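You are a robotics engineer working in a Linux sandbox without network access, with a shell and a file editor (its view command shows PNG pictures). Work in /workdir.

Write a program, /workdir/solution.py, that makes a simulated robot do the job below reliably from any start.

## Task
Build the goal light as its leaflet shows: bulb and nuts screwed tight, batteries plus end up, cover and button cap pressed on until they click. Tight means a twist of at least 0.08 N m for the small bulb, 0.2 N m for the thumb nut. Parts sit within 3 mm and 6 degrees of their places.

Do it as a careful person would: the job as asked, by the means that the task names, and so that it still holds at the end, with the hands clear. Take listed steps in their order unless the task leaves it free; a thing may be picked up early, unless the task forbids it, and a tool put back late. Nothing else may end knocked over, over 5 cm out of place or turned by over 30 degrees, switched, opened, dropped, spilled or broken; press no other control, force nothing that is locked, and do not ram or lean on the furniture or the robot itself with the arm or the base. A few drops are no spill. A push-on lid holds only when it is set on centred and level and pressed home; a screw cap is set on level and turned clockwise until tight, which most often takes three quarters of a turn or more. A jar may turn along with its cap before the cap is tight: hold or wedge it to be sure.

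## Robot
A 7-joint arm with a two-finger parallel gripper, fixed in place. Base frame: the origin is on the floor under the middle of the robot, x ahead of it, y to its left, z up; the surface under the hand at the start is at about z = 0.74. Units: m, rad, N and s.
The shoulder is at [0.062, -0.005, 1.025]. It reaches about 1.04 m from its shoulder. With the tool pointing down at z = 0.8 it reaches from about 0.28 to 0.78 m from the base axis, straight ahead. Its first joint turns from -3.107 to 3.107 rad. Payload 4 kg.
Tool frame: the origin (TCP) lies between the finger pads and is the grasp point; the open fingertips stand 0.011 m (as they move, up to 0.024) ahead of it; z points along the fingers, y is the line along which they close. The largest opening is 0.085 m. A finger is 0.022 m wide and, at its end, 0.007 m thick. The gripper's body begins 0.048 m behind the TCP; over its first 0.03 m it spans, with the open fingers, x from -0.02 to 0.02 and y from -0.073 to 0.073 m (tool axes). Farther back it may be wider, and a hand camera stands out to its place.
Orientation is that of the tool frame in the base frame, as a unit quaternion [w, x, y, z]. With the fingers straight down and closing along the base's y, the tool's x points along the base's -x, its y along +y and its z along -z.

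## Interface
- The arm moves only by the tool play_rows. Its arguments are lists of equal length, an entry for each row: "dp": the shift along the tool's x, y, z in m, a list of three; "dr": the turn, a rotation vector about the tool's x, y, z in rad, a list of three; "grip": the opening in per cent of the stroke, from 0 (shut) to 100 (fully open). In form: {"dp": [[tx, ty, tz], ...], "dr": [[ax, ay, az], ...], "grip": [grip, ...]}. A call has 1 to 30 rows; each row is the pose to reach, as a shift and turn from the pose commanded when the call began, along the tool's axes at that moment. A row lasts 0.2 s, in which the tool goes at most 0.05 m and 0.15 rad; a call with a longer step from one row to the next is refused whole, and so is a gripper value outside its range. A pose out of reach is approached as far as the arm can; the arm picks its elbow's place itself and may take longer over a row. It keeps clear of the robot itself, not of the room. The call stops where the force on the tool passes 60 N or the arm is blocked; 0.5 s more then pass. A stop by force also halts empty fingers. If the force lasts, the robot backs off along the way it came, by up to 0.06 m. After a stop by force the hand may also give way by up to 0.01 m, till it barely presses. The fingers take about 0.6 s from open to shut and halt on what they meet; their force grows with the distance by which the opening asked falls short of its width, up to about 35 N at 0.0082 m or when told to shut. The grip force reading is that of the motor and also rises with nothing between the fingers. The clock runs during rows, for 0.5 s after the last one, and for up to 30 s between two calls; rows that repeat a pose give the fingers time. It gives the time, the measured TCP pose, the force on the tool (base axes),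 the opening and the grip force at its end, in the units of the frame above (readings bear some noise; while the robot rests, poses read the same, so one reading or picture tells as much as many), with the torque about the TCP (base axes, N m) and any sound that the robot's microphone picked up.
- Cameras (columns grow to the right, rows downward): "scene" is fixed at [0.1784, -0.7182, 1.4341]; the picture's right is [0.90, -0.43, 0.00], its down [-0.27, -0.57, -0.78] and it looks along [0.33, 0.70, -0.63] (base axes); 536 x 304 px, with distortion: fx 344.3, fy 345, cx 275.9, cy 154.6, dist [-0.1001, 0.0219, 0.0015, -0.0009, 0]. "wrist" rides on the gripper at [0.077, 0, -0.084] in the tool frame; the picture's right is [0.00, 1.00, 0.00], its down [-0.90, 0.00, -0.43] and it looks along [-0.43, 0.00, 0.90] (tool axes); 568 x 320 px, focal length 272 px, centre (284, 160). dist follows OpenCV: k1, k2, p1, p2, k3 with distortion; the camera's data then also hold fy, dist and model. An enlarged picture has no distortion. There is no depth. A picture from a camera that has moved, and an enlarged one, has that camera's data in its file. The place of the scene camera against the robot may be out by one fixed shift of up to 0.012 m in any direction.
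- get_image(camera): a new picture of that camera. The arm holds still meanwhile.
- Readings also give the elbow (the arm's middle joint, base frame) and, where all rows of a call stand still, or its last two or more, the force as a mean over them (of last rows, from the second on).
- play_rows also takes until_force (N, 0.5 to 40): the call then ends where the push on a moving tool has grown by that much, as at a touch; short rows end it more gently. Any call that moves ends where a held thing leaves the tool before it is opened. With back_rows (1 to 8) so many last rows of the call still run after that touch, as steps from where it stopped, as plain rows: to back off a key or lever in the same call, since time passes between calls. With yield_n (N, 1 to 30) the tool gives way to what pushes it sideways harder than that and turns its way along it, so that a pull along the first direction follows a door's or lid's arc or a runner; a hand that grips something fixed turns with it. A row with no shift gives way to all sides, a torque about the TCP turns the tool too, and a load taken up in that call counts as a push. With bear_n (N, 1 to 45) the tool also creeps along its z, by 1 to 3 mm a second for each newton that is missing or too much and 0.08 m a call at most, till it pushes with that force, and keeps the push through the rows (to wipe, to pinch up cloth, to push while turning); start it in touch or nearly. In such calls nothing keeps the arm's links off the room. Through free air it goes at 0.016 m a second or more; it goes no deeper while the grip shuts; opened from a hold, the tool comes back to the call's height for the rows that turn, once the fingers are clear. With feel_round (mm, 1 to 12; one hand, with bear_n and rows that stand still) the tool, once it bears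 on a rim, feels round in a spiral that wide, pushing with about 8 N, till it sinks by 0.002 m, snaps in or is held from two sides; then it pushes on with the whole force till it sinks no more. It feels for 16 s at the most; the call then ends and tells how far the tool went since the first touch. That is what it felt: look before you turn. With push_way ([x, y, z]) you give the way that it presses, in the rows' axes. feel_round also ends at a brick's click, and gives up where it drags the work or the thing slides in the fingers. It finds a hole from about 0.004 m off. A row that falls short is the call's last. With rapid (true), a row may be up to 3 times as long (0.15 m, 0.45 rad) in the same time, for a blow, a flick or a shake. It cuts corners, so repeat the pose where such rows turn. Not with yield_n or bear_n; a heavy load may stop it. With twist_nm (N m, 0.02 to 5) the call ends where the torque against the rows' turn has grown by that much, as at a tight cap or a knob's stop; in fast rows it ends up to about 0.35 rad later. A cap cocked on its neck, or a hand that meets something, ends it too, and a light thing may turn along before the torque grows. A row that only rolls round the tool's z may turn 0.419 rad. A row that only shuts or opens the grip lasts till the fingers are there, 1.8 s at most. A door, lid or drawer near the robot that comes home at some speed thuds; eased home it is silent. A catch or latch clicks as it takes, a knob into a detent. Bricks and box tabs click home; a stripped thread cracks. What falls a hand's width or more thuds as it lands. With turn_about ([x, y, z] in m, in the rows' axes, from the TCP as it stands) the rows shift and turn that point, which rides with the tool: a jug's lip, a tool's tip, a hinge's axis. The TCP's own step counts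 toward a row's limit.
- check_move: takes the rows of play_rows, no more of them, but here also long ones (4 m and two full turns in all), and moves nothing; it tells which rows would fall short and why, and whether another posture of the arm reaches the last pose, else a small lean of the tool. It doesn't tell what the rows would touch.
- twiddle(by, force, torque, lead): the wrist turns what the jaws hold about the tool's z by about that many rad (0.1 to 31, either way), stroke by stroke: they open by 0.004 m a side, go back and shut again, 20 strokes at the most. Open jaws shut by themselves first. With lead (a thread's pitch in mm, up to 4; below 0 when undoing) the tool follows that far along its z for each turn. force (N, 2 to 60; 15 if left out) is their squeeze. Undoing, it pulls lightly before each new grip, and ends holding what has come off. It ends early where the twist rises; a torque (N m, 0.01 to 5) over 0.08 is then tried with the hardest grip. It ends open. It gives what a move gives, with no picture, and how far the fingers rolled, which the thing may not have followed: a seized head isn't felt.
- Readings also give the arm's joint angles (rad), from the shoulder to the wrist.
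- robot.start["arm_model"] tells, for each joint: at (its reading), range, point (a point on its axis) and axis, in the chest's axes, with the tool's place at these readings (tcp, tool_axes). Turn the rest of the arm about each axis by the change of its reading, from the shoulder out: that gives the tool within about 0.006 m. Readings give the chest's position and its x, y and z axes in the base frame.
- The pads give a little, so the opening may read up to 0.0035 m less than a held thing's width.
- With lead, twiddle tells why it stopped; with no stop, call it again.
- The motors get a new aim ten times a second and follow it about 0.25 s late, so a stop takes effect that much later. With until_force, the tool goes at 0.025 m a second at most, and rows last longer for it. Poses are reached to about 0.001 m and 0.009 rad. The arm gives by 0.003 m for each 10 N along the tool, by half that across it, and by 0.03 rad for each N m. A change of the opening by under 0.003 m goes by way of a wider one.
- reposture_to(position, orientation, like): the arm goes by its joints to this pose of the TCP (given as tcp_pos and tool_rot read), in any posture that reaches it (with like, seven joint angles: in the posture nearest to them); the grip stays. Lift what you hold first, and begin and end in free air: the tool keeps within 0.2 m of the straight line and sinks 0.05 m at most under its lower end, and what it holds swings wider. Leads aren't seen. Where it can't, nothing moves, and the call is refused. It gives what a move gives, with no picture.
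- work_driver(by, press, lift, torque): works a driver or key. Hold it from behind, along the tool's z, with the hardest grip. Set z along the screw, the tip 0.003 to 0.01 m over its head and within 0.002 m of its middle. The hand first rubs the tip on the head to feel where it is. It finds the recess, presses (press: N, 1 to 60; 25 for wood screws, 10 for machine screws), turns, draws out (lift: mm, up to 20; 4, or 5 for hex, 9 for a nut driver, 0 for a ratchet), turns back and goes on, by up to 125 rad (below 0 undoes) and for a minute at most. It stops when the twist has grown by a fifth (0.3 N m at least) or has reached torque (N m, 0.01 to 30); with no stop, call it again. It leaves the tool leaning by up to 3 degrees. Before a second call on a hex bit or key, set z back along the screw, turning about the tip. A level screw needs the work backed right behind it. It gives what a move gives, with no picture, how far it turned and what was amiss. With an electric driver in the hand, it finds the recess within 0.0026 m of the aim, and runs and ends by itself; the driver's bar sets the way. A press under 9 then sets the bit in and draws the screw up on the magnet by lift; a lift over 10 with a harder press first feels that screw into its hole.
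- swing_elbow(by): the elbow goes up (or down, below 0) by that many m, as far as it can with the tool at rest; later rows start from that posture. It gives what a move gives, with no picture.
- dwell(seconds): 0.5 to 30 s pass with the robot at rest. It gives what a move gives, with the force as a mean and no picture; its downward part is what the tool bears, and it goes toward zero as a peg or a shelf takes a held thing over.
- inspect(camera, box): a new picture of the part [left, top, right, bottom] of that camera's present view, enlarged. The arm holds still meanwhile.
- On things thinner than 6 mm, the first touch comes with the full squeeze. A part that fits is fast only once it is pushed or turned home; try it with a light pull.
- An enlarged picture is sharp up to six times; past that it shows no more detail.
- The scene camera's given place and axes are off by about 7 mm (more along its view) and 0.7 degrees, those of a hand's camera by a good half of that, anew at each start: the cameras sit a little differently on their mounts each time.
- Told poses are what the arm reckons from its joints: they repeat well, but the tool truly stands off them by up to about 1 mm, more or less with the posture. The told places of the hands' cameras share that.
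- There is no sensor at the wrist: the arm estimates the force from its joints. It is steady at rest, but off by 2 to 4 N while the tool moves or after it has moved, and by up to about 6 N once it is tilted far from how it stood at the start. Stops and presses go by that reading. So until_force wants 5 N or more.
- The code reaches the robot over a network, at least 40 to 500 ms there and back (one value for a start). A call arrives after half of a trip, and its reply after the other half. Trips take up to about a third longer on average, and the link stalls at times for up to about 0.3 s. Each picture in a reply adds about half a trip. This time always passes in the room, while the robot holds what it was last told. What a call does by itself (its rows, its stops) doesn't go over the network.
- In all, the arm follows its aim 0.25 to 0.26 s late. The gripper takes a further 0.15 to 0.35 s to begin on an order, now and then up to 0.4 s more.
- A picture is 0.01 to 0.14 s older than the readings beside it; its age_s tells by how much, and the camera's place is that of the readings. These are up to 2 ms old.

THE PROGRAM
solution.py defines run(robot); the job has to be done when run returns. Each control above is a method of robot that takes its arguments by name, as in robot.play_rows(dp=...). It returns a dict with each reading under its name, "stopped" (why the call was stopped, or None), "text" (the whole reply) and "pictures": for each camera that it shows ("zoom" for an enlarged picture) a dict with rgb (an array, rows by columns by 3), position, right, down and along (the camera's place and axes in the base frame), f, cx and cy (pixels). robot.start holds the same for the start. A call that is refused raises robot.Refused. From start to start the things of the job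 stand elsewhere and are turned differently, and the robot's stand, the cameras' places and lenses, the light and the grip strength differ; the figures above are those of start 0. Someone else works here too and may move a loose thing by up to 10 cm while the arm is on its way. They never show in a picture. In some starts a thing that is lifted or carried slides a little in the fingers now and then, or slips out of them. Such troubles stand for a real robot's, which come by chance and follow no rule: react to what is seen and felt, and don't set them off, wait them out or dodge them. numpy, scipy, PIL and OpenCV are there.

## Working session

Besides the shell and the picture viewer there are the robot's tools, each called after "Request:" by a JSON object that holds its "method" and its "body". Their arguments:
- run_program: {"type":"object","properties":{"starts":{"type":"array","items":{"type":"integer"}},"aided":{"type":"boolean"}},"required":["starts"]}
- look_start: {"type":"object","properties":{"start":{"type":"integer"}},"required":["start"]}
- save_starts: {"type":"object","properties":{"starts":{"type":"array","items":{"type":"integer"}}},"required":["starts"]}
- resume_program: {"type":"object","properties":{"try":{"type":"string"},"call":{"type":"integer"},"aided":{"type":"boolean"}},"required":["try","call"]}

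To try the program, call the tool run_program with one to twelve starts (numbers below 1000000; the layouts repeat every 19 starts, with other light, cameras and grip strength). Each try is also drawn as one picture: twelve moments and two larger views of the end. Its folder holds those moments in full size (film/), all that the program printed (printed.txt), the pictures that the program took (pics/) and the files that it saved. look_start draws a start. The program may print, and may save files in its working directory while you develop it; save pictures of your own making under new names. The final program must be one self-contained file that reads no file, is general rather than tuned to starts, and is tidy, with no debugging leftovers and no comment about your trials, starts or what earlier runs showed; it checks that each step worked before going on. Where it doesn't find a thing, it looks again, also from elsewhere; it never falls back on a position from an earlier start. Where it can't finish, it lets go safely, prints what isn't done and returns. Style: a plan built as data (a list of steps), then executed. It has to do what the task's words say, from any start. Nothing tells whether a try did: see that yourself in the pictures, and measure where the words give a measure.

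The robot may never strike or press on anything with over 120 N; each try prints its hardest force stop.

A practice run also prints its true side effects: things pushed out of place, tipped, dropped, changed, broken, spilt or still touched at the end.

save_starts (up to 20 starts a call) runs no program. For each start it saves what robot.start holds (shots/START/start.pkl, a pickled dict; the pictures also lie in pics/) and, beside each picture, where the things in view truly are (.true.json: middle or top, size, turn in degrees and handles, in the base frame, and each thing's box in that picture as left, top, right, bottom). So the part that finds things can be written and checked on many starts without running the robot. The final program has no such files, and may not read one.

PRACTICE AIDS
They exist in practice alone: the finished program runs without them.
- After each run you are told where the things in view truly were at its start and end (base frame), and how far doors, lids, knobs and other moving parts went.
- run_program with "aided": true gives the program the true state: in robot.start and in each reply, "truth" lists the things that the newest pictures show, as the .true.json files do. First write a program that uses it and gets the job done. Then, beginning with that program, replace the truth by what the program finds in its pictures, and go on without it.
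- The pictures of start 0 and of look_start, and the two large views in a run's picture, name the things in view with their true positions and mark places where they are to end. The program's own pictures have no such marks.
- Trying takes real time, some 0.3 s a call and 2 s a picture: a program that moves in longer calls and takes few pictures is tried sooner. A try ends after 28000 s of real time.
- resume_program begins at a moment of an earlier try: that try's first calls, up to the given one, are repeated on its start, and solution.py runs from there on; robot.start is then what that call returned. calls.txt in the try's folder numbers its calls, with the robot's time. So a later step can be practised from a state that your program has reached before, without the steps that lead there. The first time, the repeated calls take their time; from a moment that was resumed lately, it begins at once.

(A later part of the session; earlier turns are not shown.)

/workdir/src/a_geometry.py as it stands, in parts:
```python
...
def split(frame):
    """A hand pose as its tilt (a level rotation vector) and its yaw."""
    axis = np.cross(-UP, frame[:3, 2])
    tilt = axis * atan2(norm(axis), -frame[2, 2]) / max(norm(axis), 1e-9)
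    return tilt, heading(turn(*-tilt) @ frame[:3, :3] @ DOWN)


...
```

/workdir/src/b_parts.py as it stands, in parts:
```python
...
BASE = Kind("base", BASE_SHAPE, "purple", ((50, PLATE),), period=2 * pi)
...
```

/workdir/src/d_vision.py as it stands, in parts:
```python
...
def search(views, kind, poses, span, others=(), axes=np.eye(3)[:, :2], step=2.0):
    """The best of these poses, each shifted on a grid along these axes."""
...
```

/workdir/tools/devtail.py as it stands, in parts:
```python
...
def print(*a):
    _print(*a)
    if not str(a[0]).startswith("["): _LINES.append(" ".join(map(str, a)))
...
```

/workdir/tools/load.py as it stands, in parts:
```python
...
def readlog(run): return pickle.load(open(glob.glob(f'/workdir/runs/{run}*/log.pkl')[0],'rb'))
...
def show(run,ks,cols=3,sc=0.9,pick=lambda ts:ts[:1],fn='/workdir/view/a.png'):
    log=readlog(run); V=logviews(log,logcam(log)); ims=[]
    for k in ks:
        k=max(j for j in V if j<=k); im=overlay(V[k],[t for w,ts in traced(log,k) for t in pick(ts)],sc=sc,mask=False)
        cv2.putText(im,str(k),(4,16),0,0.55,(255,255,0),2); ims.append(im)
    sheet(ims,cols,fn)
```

```bash
cd /workdir; cat > tools/n.sh <<'E'
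#!/bin/bash
# n.sh run from to
awk -v a=$2 -v b=$3 '{ if (match($0,/^\[[0-9]+/)) k=substr($0,2,RLENGTH-1)+0; if (k>=a && k<=b) print }' /workdir/runs/$1*/notes.txt | sed 's/  */ /g; s/, / /g' | cut -c1-150
E
chmod +x tools/n.sh; echo S4; tools/n.sh 020_start4 27 116; echo S5; tools/n.sh 020_start5 64 135; echo S6;  tools/n.sh 020_start6 112 200
```

```text
S4
[27 46s] calibrated True [570.4 34.88] [5.1 -2.33 -7.42]
[27 46s] found n cap:1.50 lens:1.40 cover:1.33 b nut:1.33 b nut:1.31 ector:1.27 bulb:1.27 ttery:1.18 rest:1.17 guard:1.17 ttery:1.16
[27 46s] take bulb slant 0.0 lean 0 roll 0.0 open 46 room 40.0
[30 59s] confirm bulb [382.25 -85.84] 0.72
[33 62s] confirm bulb [382.0 -85.71] 0.7
[36 67s] closed 27.6 [0.1 0.11 -0.1]
[37 67s] load 0.65 [-0.3 0.2 -0.1 0.2] | 0.65 [-0.2 0.2 -0.2 0.5] 27.6 
[40 72s] base 0.83 [0.52 -0.22] 3.5
[40 72s] load 0.57 [1.5 -0.0 0.1 -0.1] | 0.57 [0.4 -0.0 1.8 0.6] 27.3 
[45 78s] base 0.84 [-0.21 0.22] 1.06
[45 78s] load 0.47 [-0.1 0.1 0.1 -0.1] | 0.51 [4.4 0.1 2.5 19.8] 27.3 
[50 86s] down False 39.17 [0.1 0.61] []
[51 87s] down False 39.07 [0.07 0.56] []
[53 89s] base 0.82 [-2.04 -0.61] 5.97
[53 89s] load 0.58 [-0.0 -0.1 0.1 -0.1] | 0.6 [-1.0 -0.2 1.6 0.3] 27.3 
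[55 93s] down True 38.9 [-0.02 0.65] []
[56 95s] down False 38.9 [0.05 0.6] []
[57 96s] !!!!
Could not screw in the bulb: a move was cut short (fell short).
[57 96s] == screw in the bulb
[58 98s] !!!!
Could not screw in the bulb: a move was cut short (fell short).
[58 98s] == screw in the bulb
[63 108s] put down [431.9 -12.21 742.5] 0.0 742.49
[76 128s] found n cap:1.43 lens:1.39 b nut:1.33 cover:1.28 b nut:1.25 ttery:1.23 rest:1.18 ector:1.18 bulb:1.16 guard:1.12 ttery:1.08
[79 140s] base 0.86 [-1.79 1.46] 19.61
[79 140s] seat 0.14 [0.4 -0.2 2.1 -0.4 0.2 -0.0] | 0.66 [-10.9 0.4 -6.5 -0.9 6.2 -0.1] 0.3799999952316284
[79 140s] take bulb slant 0.06 lean 0 roll 1.14 open 46 room 7.13
[82 144s] confirm bulb [570.68 41.77] 0.56
[85 146s] confirm bulb [571.75 44.25] 0.64
[88 152s] closed 21.7 [0.13 0.05 1.63]
[89 153s] !!!!
Could not screw in the bulb: the fingers did not close on the bulb.
[89 153s] == screw in the bulb
[103 175s] found n cap:1.49 lens:1.43 b nut:1.33 b nut:1.33 cover:1.26 ector:1.22 ttery:1.19 bulb:1.16 rest:1.16 ttery:1.14 guard:1.12
[106 188s] base 0.86 [-1.84 0.38] 22.98
[106 188s] seat 0.12 [0.2 -0.1 2.6 -0.2 0.6 0.0] | 0.66 [-11.0 1.2 -6.2 1.1 5.7 -0.0] 0.4099999964237213
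[106 188s] take bulb slant 0.06 lean 0 roll 1.01 open 46 room 7.48
[109 192s] confirm bulb [572.02 41.66] 0.6
[112 194s] confirm bulb [573.42 43.99] 0.65
[115 199s] closed 21.7 [0.34 0.48 1.14]
[116 201s] !!!!
Could not screw in the bulb: the fingers did not close on the bulb.
[116 201s] == screw in the bulb
S5
[64 175s] base 0.84 [0.07 0.25] -2.57
[64 175s] seat 0.61 [-0.2 0.0 1.3 0.3 0.2 0.0] | 0.61 [-0.2 0.1 1.2 0.4 0.3 0.0] 0.8500000238418579
[64 175s] == set the reflector
[64 175s] take reflector slant 0.0 lean 0 roll -1.5 open 65 room 40.0
[67 182s] confirm reflector [439.99 393.7] 0.58
[70 185s] confirm reflector [440.08 394.5] 0.59
[73 191s] closed 35.2 [0.92 0.5 3.1]
[74 194s] !!!!
Could not set the reflector: the fingers did not close on the reflector.
[74 194s] == set the reflector
[88 217s] found n cap:1.50 b nut:1.40 b nut:1.36 rest:1.36 lens:1.34 ector:1.24 cover:1.23 ttery:1.18 guard:1.15 ttery:1.08
[88 217s] take reflector slant 0.0 lean 0 roll -2.04 open 65 room 40.0
[91 230s] confirm reflector [445.36 403.18] 0.66
[94 233s] confirm reflector [444.96 402.95] 0.67
[97 239s] closed 35.2 [0.64 0.85 3.1]
[98 241s] !!!!
Could not set the reflector: the fingers did not close on the reflector.
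[98 241s] == set the reflector
[105 254s] elbow 0.68 0.68 [0.09 0.32 0.16]
[110 262s] elbow 0.65 0.5 [0.39 -0.02 0.2]
[114 268s] found n cap:1.46 rest:1.43 b nut:1.37 lens:1.33 b nut:1.32 cover:1.28 ector:1.26 ttery:1.22 guard:1.12 ttery:1.09
[114 268s] take reflector slant 0.0 lean 0 roll -2.42 open 65 room 40.0
[117 282s] confirm reflector [452.06 406.35] 0.73
[120 285s] confirm reflector [451.94 406.23] 0.71
[123 291s] closed 46.7 [0.26 0.07 0.2]
[124 291s] load 0.55 [-0.4 0.2 0.0 0.3] | 0.57 [-0.9 0.3 1.4 1.5] 46.7 
[127 298s] base 0.75 [-0.15 -0.14] -1.65
[127 298s] load 0.52 [-0.1 -0.0 0.0 -0.0] | 0.53 [-0.4 -0.1 0.8 0.4] 46.7 
[132 305s] base 0.72 [-0.01 0.02] 0.46
[132 305s] load 0.61 [-0.0 -0.0 0.0 -0.0] | 0.57 [6.5 -0.1 14.5 32.0] 46.7 
S6
[114 237s] put down [467.7 60.34 740.0] 0.01 739.83
[114 237s] take lens slant 0.0 lean 0 roll -0.02 open 76 room 40.0
[116 241s] elbow -1.07 -0.66 [-0.25 0.11 0.06]
[118 244s] confirm lens [468.05 60.37] 0.9
[121 246s] confirm lens [467.9 60.16] 0.89
[124 251s] closed 57.6 [0.2 -0.26 -0.1]
[125 251s] load 0.85 [-0.3 0.0 -0.0 0.0] | 0.85 [-0.0 0.0 -1.0 0.7] 57.6 
[126 254s] !!!!
Could not set the lens: a move was cut short (stopped in row 6: the held thing left the tool; the commanded pose is now the measured one).
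[126 254s] == set the lens
[140 272s] found n cap:1.48 cover:1.38 rest:1.38 b nut:1.28 b nut:1.19 guard:1.13 ttery:1.12 ttery:1.10 lens:1.35L
[143 292s] base 0.74 [0.65 0.24] 7.88
[143 292s] seat 0.3 [-1.4 -0.8 -0.5 -1.1 2.6 -0.0] | 0.34 [2.0 4.6 -1.8 1.7 3.6 0.0] 0.0
[143 292s] take lens slant 1.57 lean 1.5 roll 1.31 open 76 room 1.43
[146 297s] confirm lens [530.19 90.74] 0.85
[149 299s] confirm lens [530.59 90.37] 0.86
[152 304s] closed 57.3 [0.53 0.42 6.46]
[153 304s] load 0.82 [-0.2 0.2 0.1 0.1] | 0.82 [-0.3 0.2 0.1 -0.2] 57.3 
[155 306s] !!!!
Could not set the lens: a move was cut short (stopped in row 1: the held thing left the tool; the commanded pose is now the measured one).
[155 306s] == set the lens
[162 318s] elbow 0.67 0.67 [0.03 -0.06 -0.12]
[167 324s] elbow 0.62 0.47 [0.25 0.12 0.02]
[171 328s] found n cap:1.48 rest:1.34 cover:1.33 b nut:1.29 b nut:1.28 guard:1.07 ttery:1.06 lens:1.29L ttery:0.91
[174 348s] base 0.74 [-0.03 -0.03] 3.43
[174 348s] seat 0.32 [-1.2 -0.9 -0.1 -2.0 2.1 0.0] | 0.32 [-3.4 0.3 -3.2 1.1 -1.2 -0.0] 0.0
[174 348s] take lens slant 1.57 lean 1.6 roll 1.27 open 67 room 14.67
[177 354s] confirm lens [503.78 84.97] 0.85
[180 355s] confirm lens [503.49 84.79] 0.85
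[183 360s] closed 57.6 [0.31 -0.24 -0.07]
[184 360s] load 0.81 [-0.5 0.3 0.1 0.1] | 0.81 [-0.5 0.3 0.2 0.2] 57.6 
[188 370s] put down [425.52 41.77 768.87] 1.57 739.9
[188 370s] take lens slant 1.57 lean 0.9 roll 0.25 open 76 room 6.7
[191 374s] confirm lens [431.67 27.72] 0.65
[194 376s] confirm lens [431.32 28.35] 0.85
[197 381s] closed 57.9 [0.29 0.45 0.28]
[198 381s] load 0.71 [-0.3 0.1 0.0 -0.0] | 0.71 [-0.1 0.1 0.2 0.3] 57.9 
```

```bash
cd /workdir; echo S1; tools/n.sh 020_start1 27 50;  tools/n.sh 020_start1 290 320; echo S8; tools/n.sh 020_start8 120 156; tools/n.sh 020_start8 165 225;  tools/n.sh 020_start8 280 310; tools/n.sh 020_start8 355 400; grep -h elbow runs/020_*/notes.txt | head -8
```

```text
S1
[27 51s] calibrated True [570.17 134.69] [-0.03 -0.32 2.83]
[27 51s] found n cap:1.46 lens:1.44 rest:1.44 b nut:1.33 b nut:1.32 ector:1.29 bulb:1.29 guard:1.21 ttery:1.12 ttery:1.10 cover:0.93
[27 51s] take bulb slant 0.0 lean 0.1 roll -0.45 open 46 room 17.15
[30 70s] confirm bulb [718.09 316.69] 0.73
[33 72s] confirm bulb [717.55 316.32] 0.73
[36 79s] closed 27.6 [0.01 0.08 -0.12]
[37 79s] load 0.67 [0.7 0.0 -0.2 0.5] | 0.67 [1.0 0.0 -0.6 0.5] 27.6 
[41 90s] put down [557.9 401.68 740.2] 0.01 740.15
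[41 90s] take bulb slant 0.0 lean 0 roll -0.02 open 46 room 33.81
[44 95s] confirm bulb [557.89 401.54] 0.71
[47 98s] confirm bulb [557.93 401.68] 0.75
[50 103s] closed 27.6 [0.17 0.12 -0.1]
[291 801s] down False 30.12 [0.49 -0.26] []
[294 804s] base 0.79 [0.12 0.02] -10.37
[294 804s] seat 0.76 [-0.4 -0.4 0.2 0.1 0.2 0.0] | 0.77 [-0.8 -0.6 0.4 -0.3 0.9 0.0] 0.6499999761581421
[294 804s] == press on the cover
[294 804s] take battery cover slant 0.0 lean 0.0 roll -0.47 open 85.2 room 14.69
[297 810s] confirm battery cover [607.37 -275.45] 0.2
[297 810s] !!!!
Could not press on the cover: no battery cover is where one was expected.
[297 810s] == press on the cover
[311 834s] found n cap:1.49 rest:1.34 cover:1.33
[311 834s] take battery cover slant 0.0 lean 0 roll -0.46 open 64.5 room 32.05
[314 846s] confirm battery cover [603.87 -296.68] 0.85
[317 849s] confirm battery cover [603.66 -296.68] 0.86
[320 854s] closed 46.7 [-0.26 -0.02 -0.36]
S8
[122 245s] base 0.65 [-0.21 -0.93] 3.21
[122 245s] load 0.65 [-0.1 -0.1 -0.0 0.3] | 0.65 [-0.1 -0.1 0.1 0.5] 24.0 
[127 251s] base 0.77 [-0.53 0.47] 5.79
[127 251s] load 0.68 [-0.0 0.0 0.0 0.1] | 0.68 [-0.1 0.0 0.3 0.4] 24.0 
[132 259s] down False 28.19 [0.23 -0.11] []
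[135 262s] base 0.56 [-4.83 0.11] 4.09
[135 262s] seat 0.32 [-1.3 -1.0 -1.0 -1.8 1.6 1.0] | 0.63 [-0.4 -5.4 -0.4 0.3 0.1 -0.1] 0.8299999833106995
[135 262s] !!!!
Could not set the guard: the guard does not sit in its place.
[135 262s] == set the guard
[149 282s] found n cap:1.43 rest:1.33 b nut:1.31 cover:1.31 b nut:1.27 ttery:1.12 ttery:1.08
[152 312s] base 0.61 [0.05 1.06] 8.02
[152 312s] seat 0.64 [-0.5 0.6 -0.3 0.6 0.0 -0.5] | 0.61 [-0.6 0.7 -0.5 0.5 0.1 -0.5] 0.8899999856948853
[154 314s] base 0.57 [0.28 -0.09] 8.29
[154 314s] seat 0.61 [-0.6 0.6 -0.3 0.3 0.1 -0.6] | 0.62 [-0.6 0.6 -0.4 0.2 0.1 -0.6] 0.8999999761581421
[154 314s] == screw on the first nut
[154 314s] take thumb nut slant 0.0 lean 0 roll 1.06 open 34.3 room 14.02
[167 332s] base 0.56 [1.22 -0.42] 5.17
[167 332s] load 0.63 [0.0 -0.0 0.0 0.0] | 0.65 [-1.0 0.0 1.1 -1.1] 25.7 
[171 336s] base 0.55 [-1.31 0.1] 3.46
[171 336s] load 0.62 [0.0 0.0 0.0 0.0] | 0.64 [-1.4 0.1 1.3 -5.3] 25.7 
[176 342s] down False 38.03 [-0.04 -0.01] []
[194 483s] twiddle 0.23 the twist []
[196 497s] twiddle 0.33 the twist []
[198 499s] base 0.55 [-0.51 -2.39] 3.17
[198 499s] seat 0.22 [-0.2 -0.4 6.3 0.8 0.1 -0.0] | 0.74 [-2.9 0.6 0.6 1.9 0.9 -0.1] 0.6200000047683716
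[198 499s] !!!!
Could not screw on the first nut: the thumb nut does not sit in its place.
[198 499s] == screw on the first nut
[212 520s] found n cap:1.47 rest:1.34 cover:1.32 b nut:1.26 ttery:1.06 ttery:0.85L b nut:0.80L
[215 535s] base 0.54 [-1.07 1.29] 5.7
[215 535s] seat 0.77 [-0.1 0.0 0.5 0.1 0.4 -0.0] | 0.78 [-0.3 0.1 0.7 1.1 0.7 -0.0] 0.6000000238418579
[219 558s] twiddle 0.23 the twist []
[221 572s] twiddle 0.33 the twist []
[223 573s] base 0.5 [0.43 -2.25] 7.92
[223 573s] seat 0.71 [-0.7 -0.3 -2.5 0.0 -1.9 -0.0] | 0.71 [-2.5 0.7 0.5 3.8 -1.5 -0.1] 0.6499999761581421
[223 573s] == screw on the second nut
[223 573s] take thumb nut slant 0.0 lean 0 roll -0.04 open 43.3 room 14.22
[281 781s] base 0.76 [0.24 0.12] -5.75
[281 781s] load 0.52 [0.0 0.0 -0.0 0.1] | 0.53 [0.3 0.0 -0.7 -0.2] 25.7 
[284 789s] down False 29.77 [0.02 0.13] []
[287 792s] base 0.75 [-0.35 -0.1] -7.29
[287 792s] seat 0.66 [-0.3 -0.2 1.0 0.3 -0.5 0.0] | 0.66 [-0.7 -0.4 1.3 0.0 -0.0 0.0] 0.6899999976158142
[287 792s] == put in the second battery
[287 792s] take battery slant 1.57 lean -1.5 roll 0.81 open 44.2 room 14.41
[290 800s] confirm battery [651.21 -349.44] 0.21
[290 800s] !!!!
Could not put in the second battery: no battery is where one was expected.
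[290 800s] == put in the second battery
[304 821s] found n cap:1.43 rest:1.36 cover:1.35 ttery:1.11
[304 821s] take battery slant 0.0 lean 0 roll -1.0 open 44.2 room 14.52
[307 834s] confirm battery [621.85 -356.14] 0.71
[310 836s] confirm battery [621.37 -356.21] 0.67
[357 902s] confirm button cap [550.1 -284.88] 0.84
[360 906s] closed 39.1 [-0.1 0.08 0.25]
[361 906s] load 0.74 [-0.1 -0.2 0.1 0.0] | 0.74 [-0.2 -0.2 0.2 -0.1] 39.1 
[363 912s] !!!!
Could not press on the button cap: a move was cut short (stopped in row 10: the held thing left the tool; the commanded pose is now the measured one).
[363 912s] == press on the button cap
[377 931s] found rest:1.35 n cap:1.35
[380 940s] base 0.29 [-0.09 0.63] 54.95
[380 940s] !!!!
Could not press on the button cap: the base is not where it was.
[380 940s] == press on the button cap
[394 960s] found rest:1.35 n cap:1.33
[397 969s] base 0.3 [1.47 1.18] 35.02
[397 969s] !!!!
Could not press on the button cap: the base is not where it was.
Not done: press on the button cap.
[340 887s]    elbow 0.81 0.4 [-0.12, -0.53, 0.2]
[150 260s]    elbow 0.66 0.66 [-0.09, 0.06, 0.1]
[153 264s]    elbow 0.64 0.38 [-0.06, 0.06, 0.38]
[105 254s]    elbow 0.68 0.68 [0.09, 0.32, 0.16]
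[110 262s]    elbow 0.65 0.5 [0.39, -0.02, 0.2]
[306 844s]    elbow 0.64 0.28 [0.06, -0.28, -0.16]
[43 78s]    elbow 0.98 0.47 [-0.0, 0.24, 0.07]
[116 241s]    elbow -1.07 -0.66 [-0.25, 0.11, 0.06]
```

```bash
cd /workdir; tools/py -c "
from load import *
for run,ks in (('020_start5',(71,72,73,96,122)),('020_start6',(150,151,152,154,155,126)),('020_start4',(50,51,52,55,56,57,58))):
    log=readlog(run)
    for i in ks:
        n,k,o=log[i]; print(run[4:],i,len(k.get('dp',[])),np.array(k['dp'][-1])*1e3,k.get('until_force'),o['t'],o['tcp_pos'],o['force'],o['opening'],o['stopped'],[l for l in o['text'].splitlines() if l.split(':')[0] not in ('t','tcp_pos','tool_rot','force','moment','opening','grip_force','joint angles','elbow','chest position','chest axes','mean force') and 'joints allow' not in l])
show('020_start5',[67,68,70,91,94,117,120,124,127])"
```

```text
start5 71 3 [-0.42 -0.23  9.06] None 186.8 [0.4409, 0.3945, 0.8179] [-0.6, -1.3, 0.1] 0.0653 None []
start5 72 10 [-0.27  0.07 46.82] 9 189.7 [0.4399, 0.3941, 0.7716] [-0.1, -0.4, -1.5] 0.0653 None []
start5 73 1 [-0. -0.  0.] None 191.4 [0.441, 0.395, 0.7745] [-0.4, -0.9, 3.0] 0.0352 None []
start5 96 10 [ 0.1   0.14 47.02] 9 237.6 [0.445, 0.4029, 0.7717] [-1.0, -0.1, -1.3] 0.0653 None []
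start5 122 10 [ 0.07  0.14 47.18] 9 289.3 [0.4522, 0.4062, 0.7712] [0.3, 0.9, -0.3] 0.0653 None []
start6 150 2 [-0.52  0.31  9.  ] None 299.9 [0.5313, 0.1337, 0.8179] [1.3, 0.7, 4.3] 0.0765 None []
start6 151 8 [ 0.08 -0.11 37.44] 9 302.1 [0.5305, 0.131, 0.7812] [0.3, 0.6, 6.3] 0.0768 None []
start6 152 1 [0. 0. 0.] None 303.5 [0.5314, 0.1316, 0.7868] [-4.1, 0.8, 15.8] 0.0573 None []
start6 154 4 [ -3.57   0.   -50.38] None 305.6 [0.5311, 0.1311, 0.8315] [-1.3, -0.1, 0.7] 0.0456 None []
start6 155 12 [-71.3  -66.9   29.21] None 306.4 [0.531, 0.1311, 0.831] [0.7, -0.3, 0.4] 0.0456 stopped in row 1: the held thing left the tool; the commanded pose is now the measured one ['stopped in row 1: the held thing left the tool; the commanded pose is now the measured one']
start6 126 6 [   0.     -0.   -109.87] None 254.0 [0.4675, 0.0602, 0.9018] [1.2, -0.4, 1.4] 0.0459 stopped in row 6: the held thing left the tool; the commanded pose is now the measured one ['stopped in row 6: the held thing left the tool; the commanded pose is now the measured one']
start4 50 7 [ 0.02 -0.   10.17] 7 86.0 [0.5702, 0.0346, 0.8248] [-2.9, 1.3, 5.3] 0.0273 None []
start4 51 3 [ 0.01 -0.    3.67] 7 87.4 [0.5701, 0.0345, 0.8247] [-3.0, 1.8, 10.0] 0.0273 None []
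start4 52 3 [ -0.03   0.   -12.83] None 88.8 [0.5704, 0.0345, 0.8311] [-0.3, 1.6, -1.0] 0.0273 None []
start4 55 8 [ 0.03 -0.04 10.5 ] 7 93.3 [0.5679, 0.0342, 0.8246] [-1.0, 1.9, -0.1] 0.0273 stopped in row 8: the force on the tool changed by as much as was asked; the commanded pose now lies on the row's line, as far along as the tool got ["stopped in row 8: the force on the tool changed by as much as was asked; the commanded pose now lies on the row's line, as far along as the tool got"]
start4 56 3 [ 0.01 -0.01  3.4 ] 7 94.7 [0.5679, 0.0341, 0.8246] [-3.1, 3.8, 5.7] 0.0273 None []
start4 57 3 [ -0.04   0.05 -13.1 ] None 96.0 [0.5701, 0.0341, 0.8383] [-1.7, 1.9, 0.5] 0.0273 None []
start4 58 5 [ -0.01   0.75 -51.69] None 97.8 [0.5682, 0.0335, 0.8859] [-1.1, 1.2, 0.3] 0.0273 None []
```

View /workdir/view/a.png

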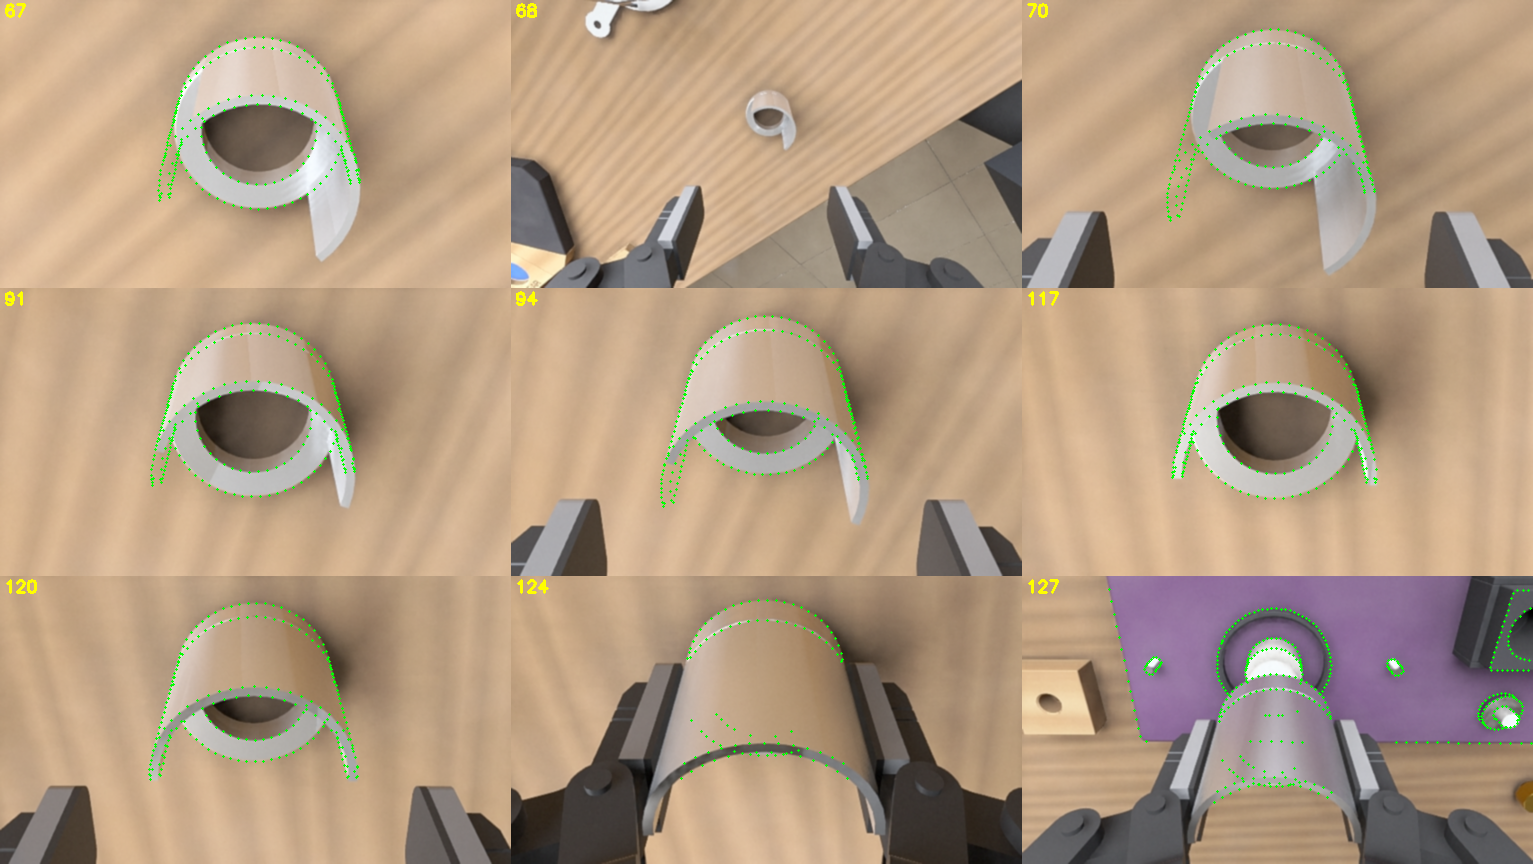

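```bash
cd /workdir; tools/py - <<'E'
import re,glob,numpy as np
for f in sorted(glob.glob('runs/020*/notes.txt')):
    first=False; step=''
    for l in open(f):
        if '==' in l: step=l.split()[-1]
        if 'closed' in l: first=True
        m=re.search(r'load (\S+) (\[.*?\]) \| (\S+) (\[.*?\])',l)
        if m:
            v=eval(m[2])
            if (not first and max(map(abs,v[:2]))>0.55) or 'SLID' in l or float(m[1])<0.45: print(f[9:16],step,re.sub(' +',' ',l.strip()))
            first=False
        m=re.search(r'down (\S+) (\S+)',l)
        if m and 'put' not in l and m[1]=='True': print(f[9:16],step,re.sub(' +',' ',l.strip()))
        if 'put down' in l and abs(float(l.split()[-1])-740)>0.7: print(f[9:16],step,re.sub(' +',' ',l.strip()))
E
tools/py -c "
from load import *
show('020_start8',[135,152,167,171,198,223,377,380,397],pick=lambda ts:[t for t in ts if t.kind is BASE])"
```

```text
start1/ bulb [64 124s] down True 36.93 [0.06, -0.48] []
start1/ guard [135 300s] put down [504.68, 455.96, 739.82] 0.01 739.25
start4/ bulb [40 72s] load 0.57 [1.5, -0.0, 0.1, -0.1] | 0.57 [0.4, -0.0, 1.8, 0.6] 27.3
start4/ bulb [55 93s] down True 38.9 [-0.02, 0.65] []
start4/ bulb [63 108s] put down [431.9, -12.21, 742.5] 0.0 742.49
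start5/ bulb [45 82s] load 0.43 [0.0, 0.0, -0.0, 0.0] | 0.47 [5.6, 0.1, 0.2, 17.9] 27.5
start5/ guard [193 405s] load 0.44 [-0.3, 0.2, 0.1, 0.1] | 0.47 [-0.8, 0.1, 1.7, -0.5] 24.0
start5/ guard [198 413s] load 0.41 [-0.3, -0.0, 0.0, -0.0] | 0.59 [-0.7, -0.1, 1.9, -0.6] 24.0 SLID
start6/ reflector [90 201s] load 0.52 [-0.6, -0.2, 0.1, -0.5] | 0.55 [-1.2, -0.2, 1.3, -0.0] 46.8
start6/ reflector [92 203s] load 0.54 [0.6, 0.0, -0.1, 0.4] | 0.61 [1.1, 0.1, -0.7, 0.5] 46.8
start6/ lens [202 391s] put down [468.69, 43.19, 740.88] 0.01 740.7
start6/ guard [251 458s] down True 28.12 [-0.37, 0.54] []
start7/ bulb [48 94s] down True 36.95 [-0.34, 0.17] []
start7/ reflector [94 241s] load 0.63 [0.6, 0.0, -0.1, 0.5] | 0.65 [4.2, 0.1, 12.9, 20.7] 46.8
start8/ bulb [45 76s] load 0.44 [0.1, 0.0, -0.1, 0.1] | 0.53 [4.0, -0.1, 4.0, 25.1] 27.6
start8/ nut [240 598s] down True 37.85 [0.07, -0.38] []
```

View /workdir/view/a.png

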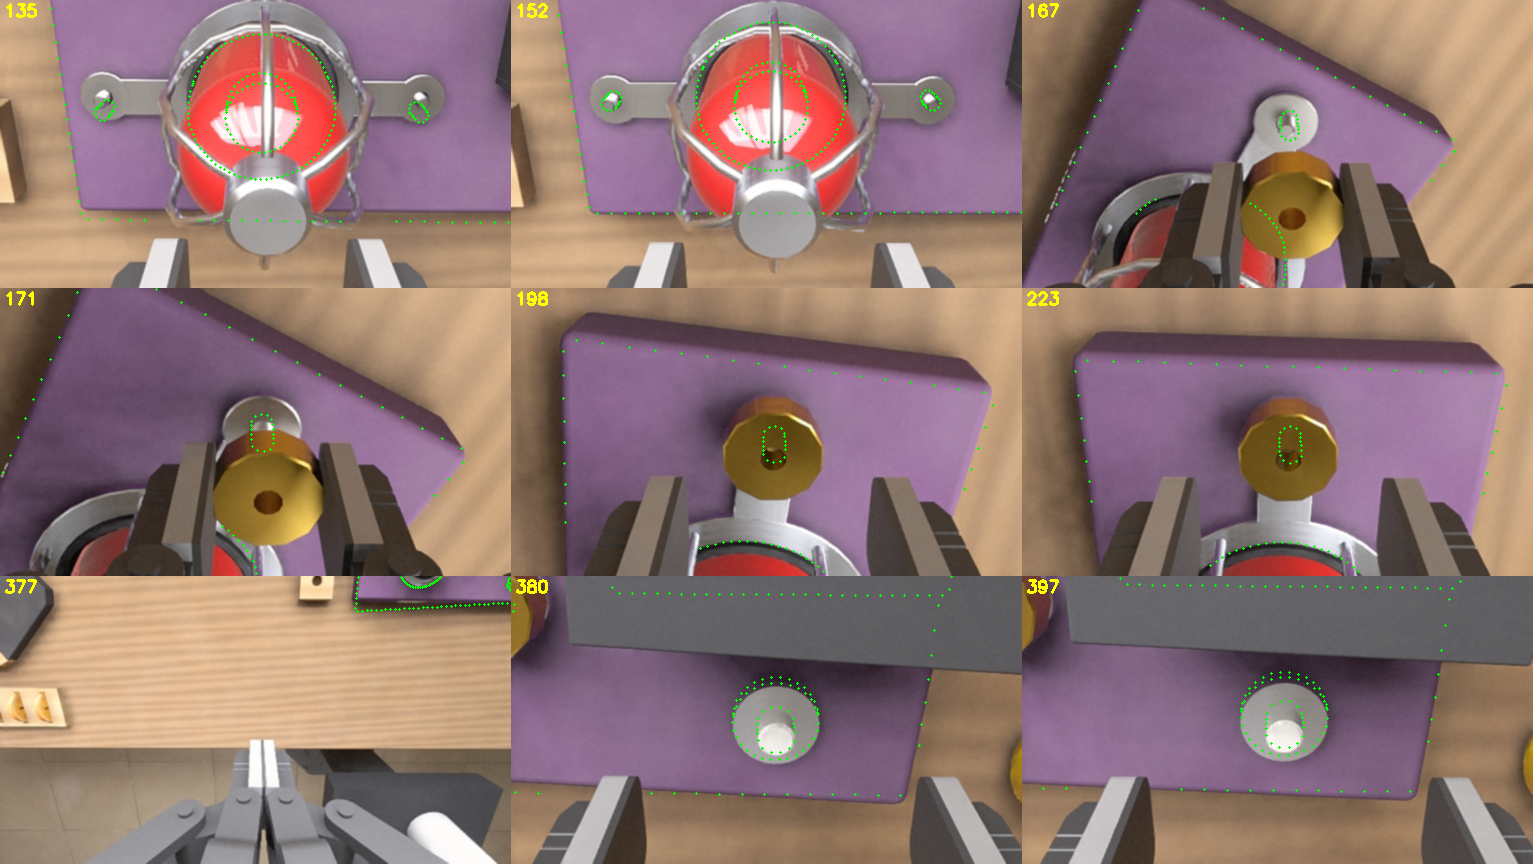

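```bash
cd /workdir; tools/py -c "
from load import *
show('020_start6',[136,146,147,149,153,178,184,192,198],pick=lambda ts:ts[:1])"
```

```text
(no output)
```

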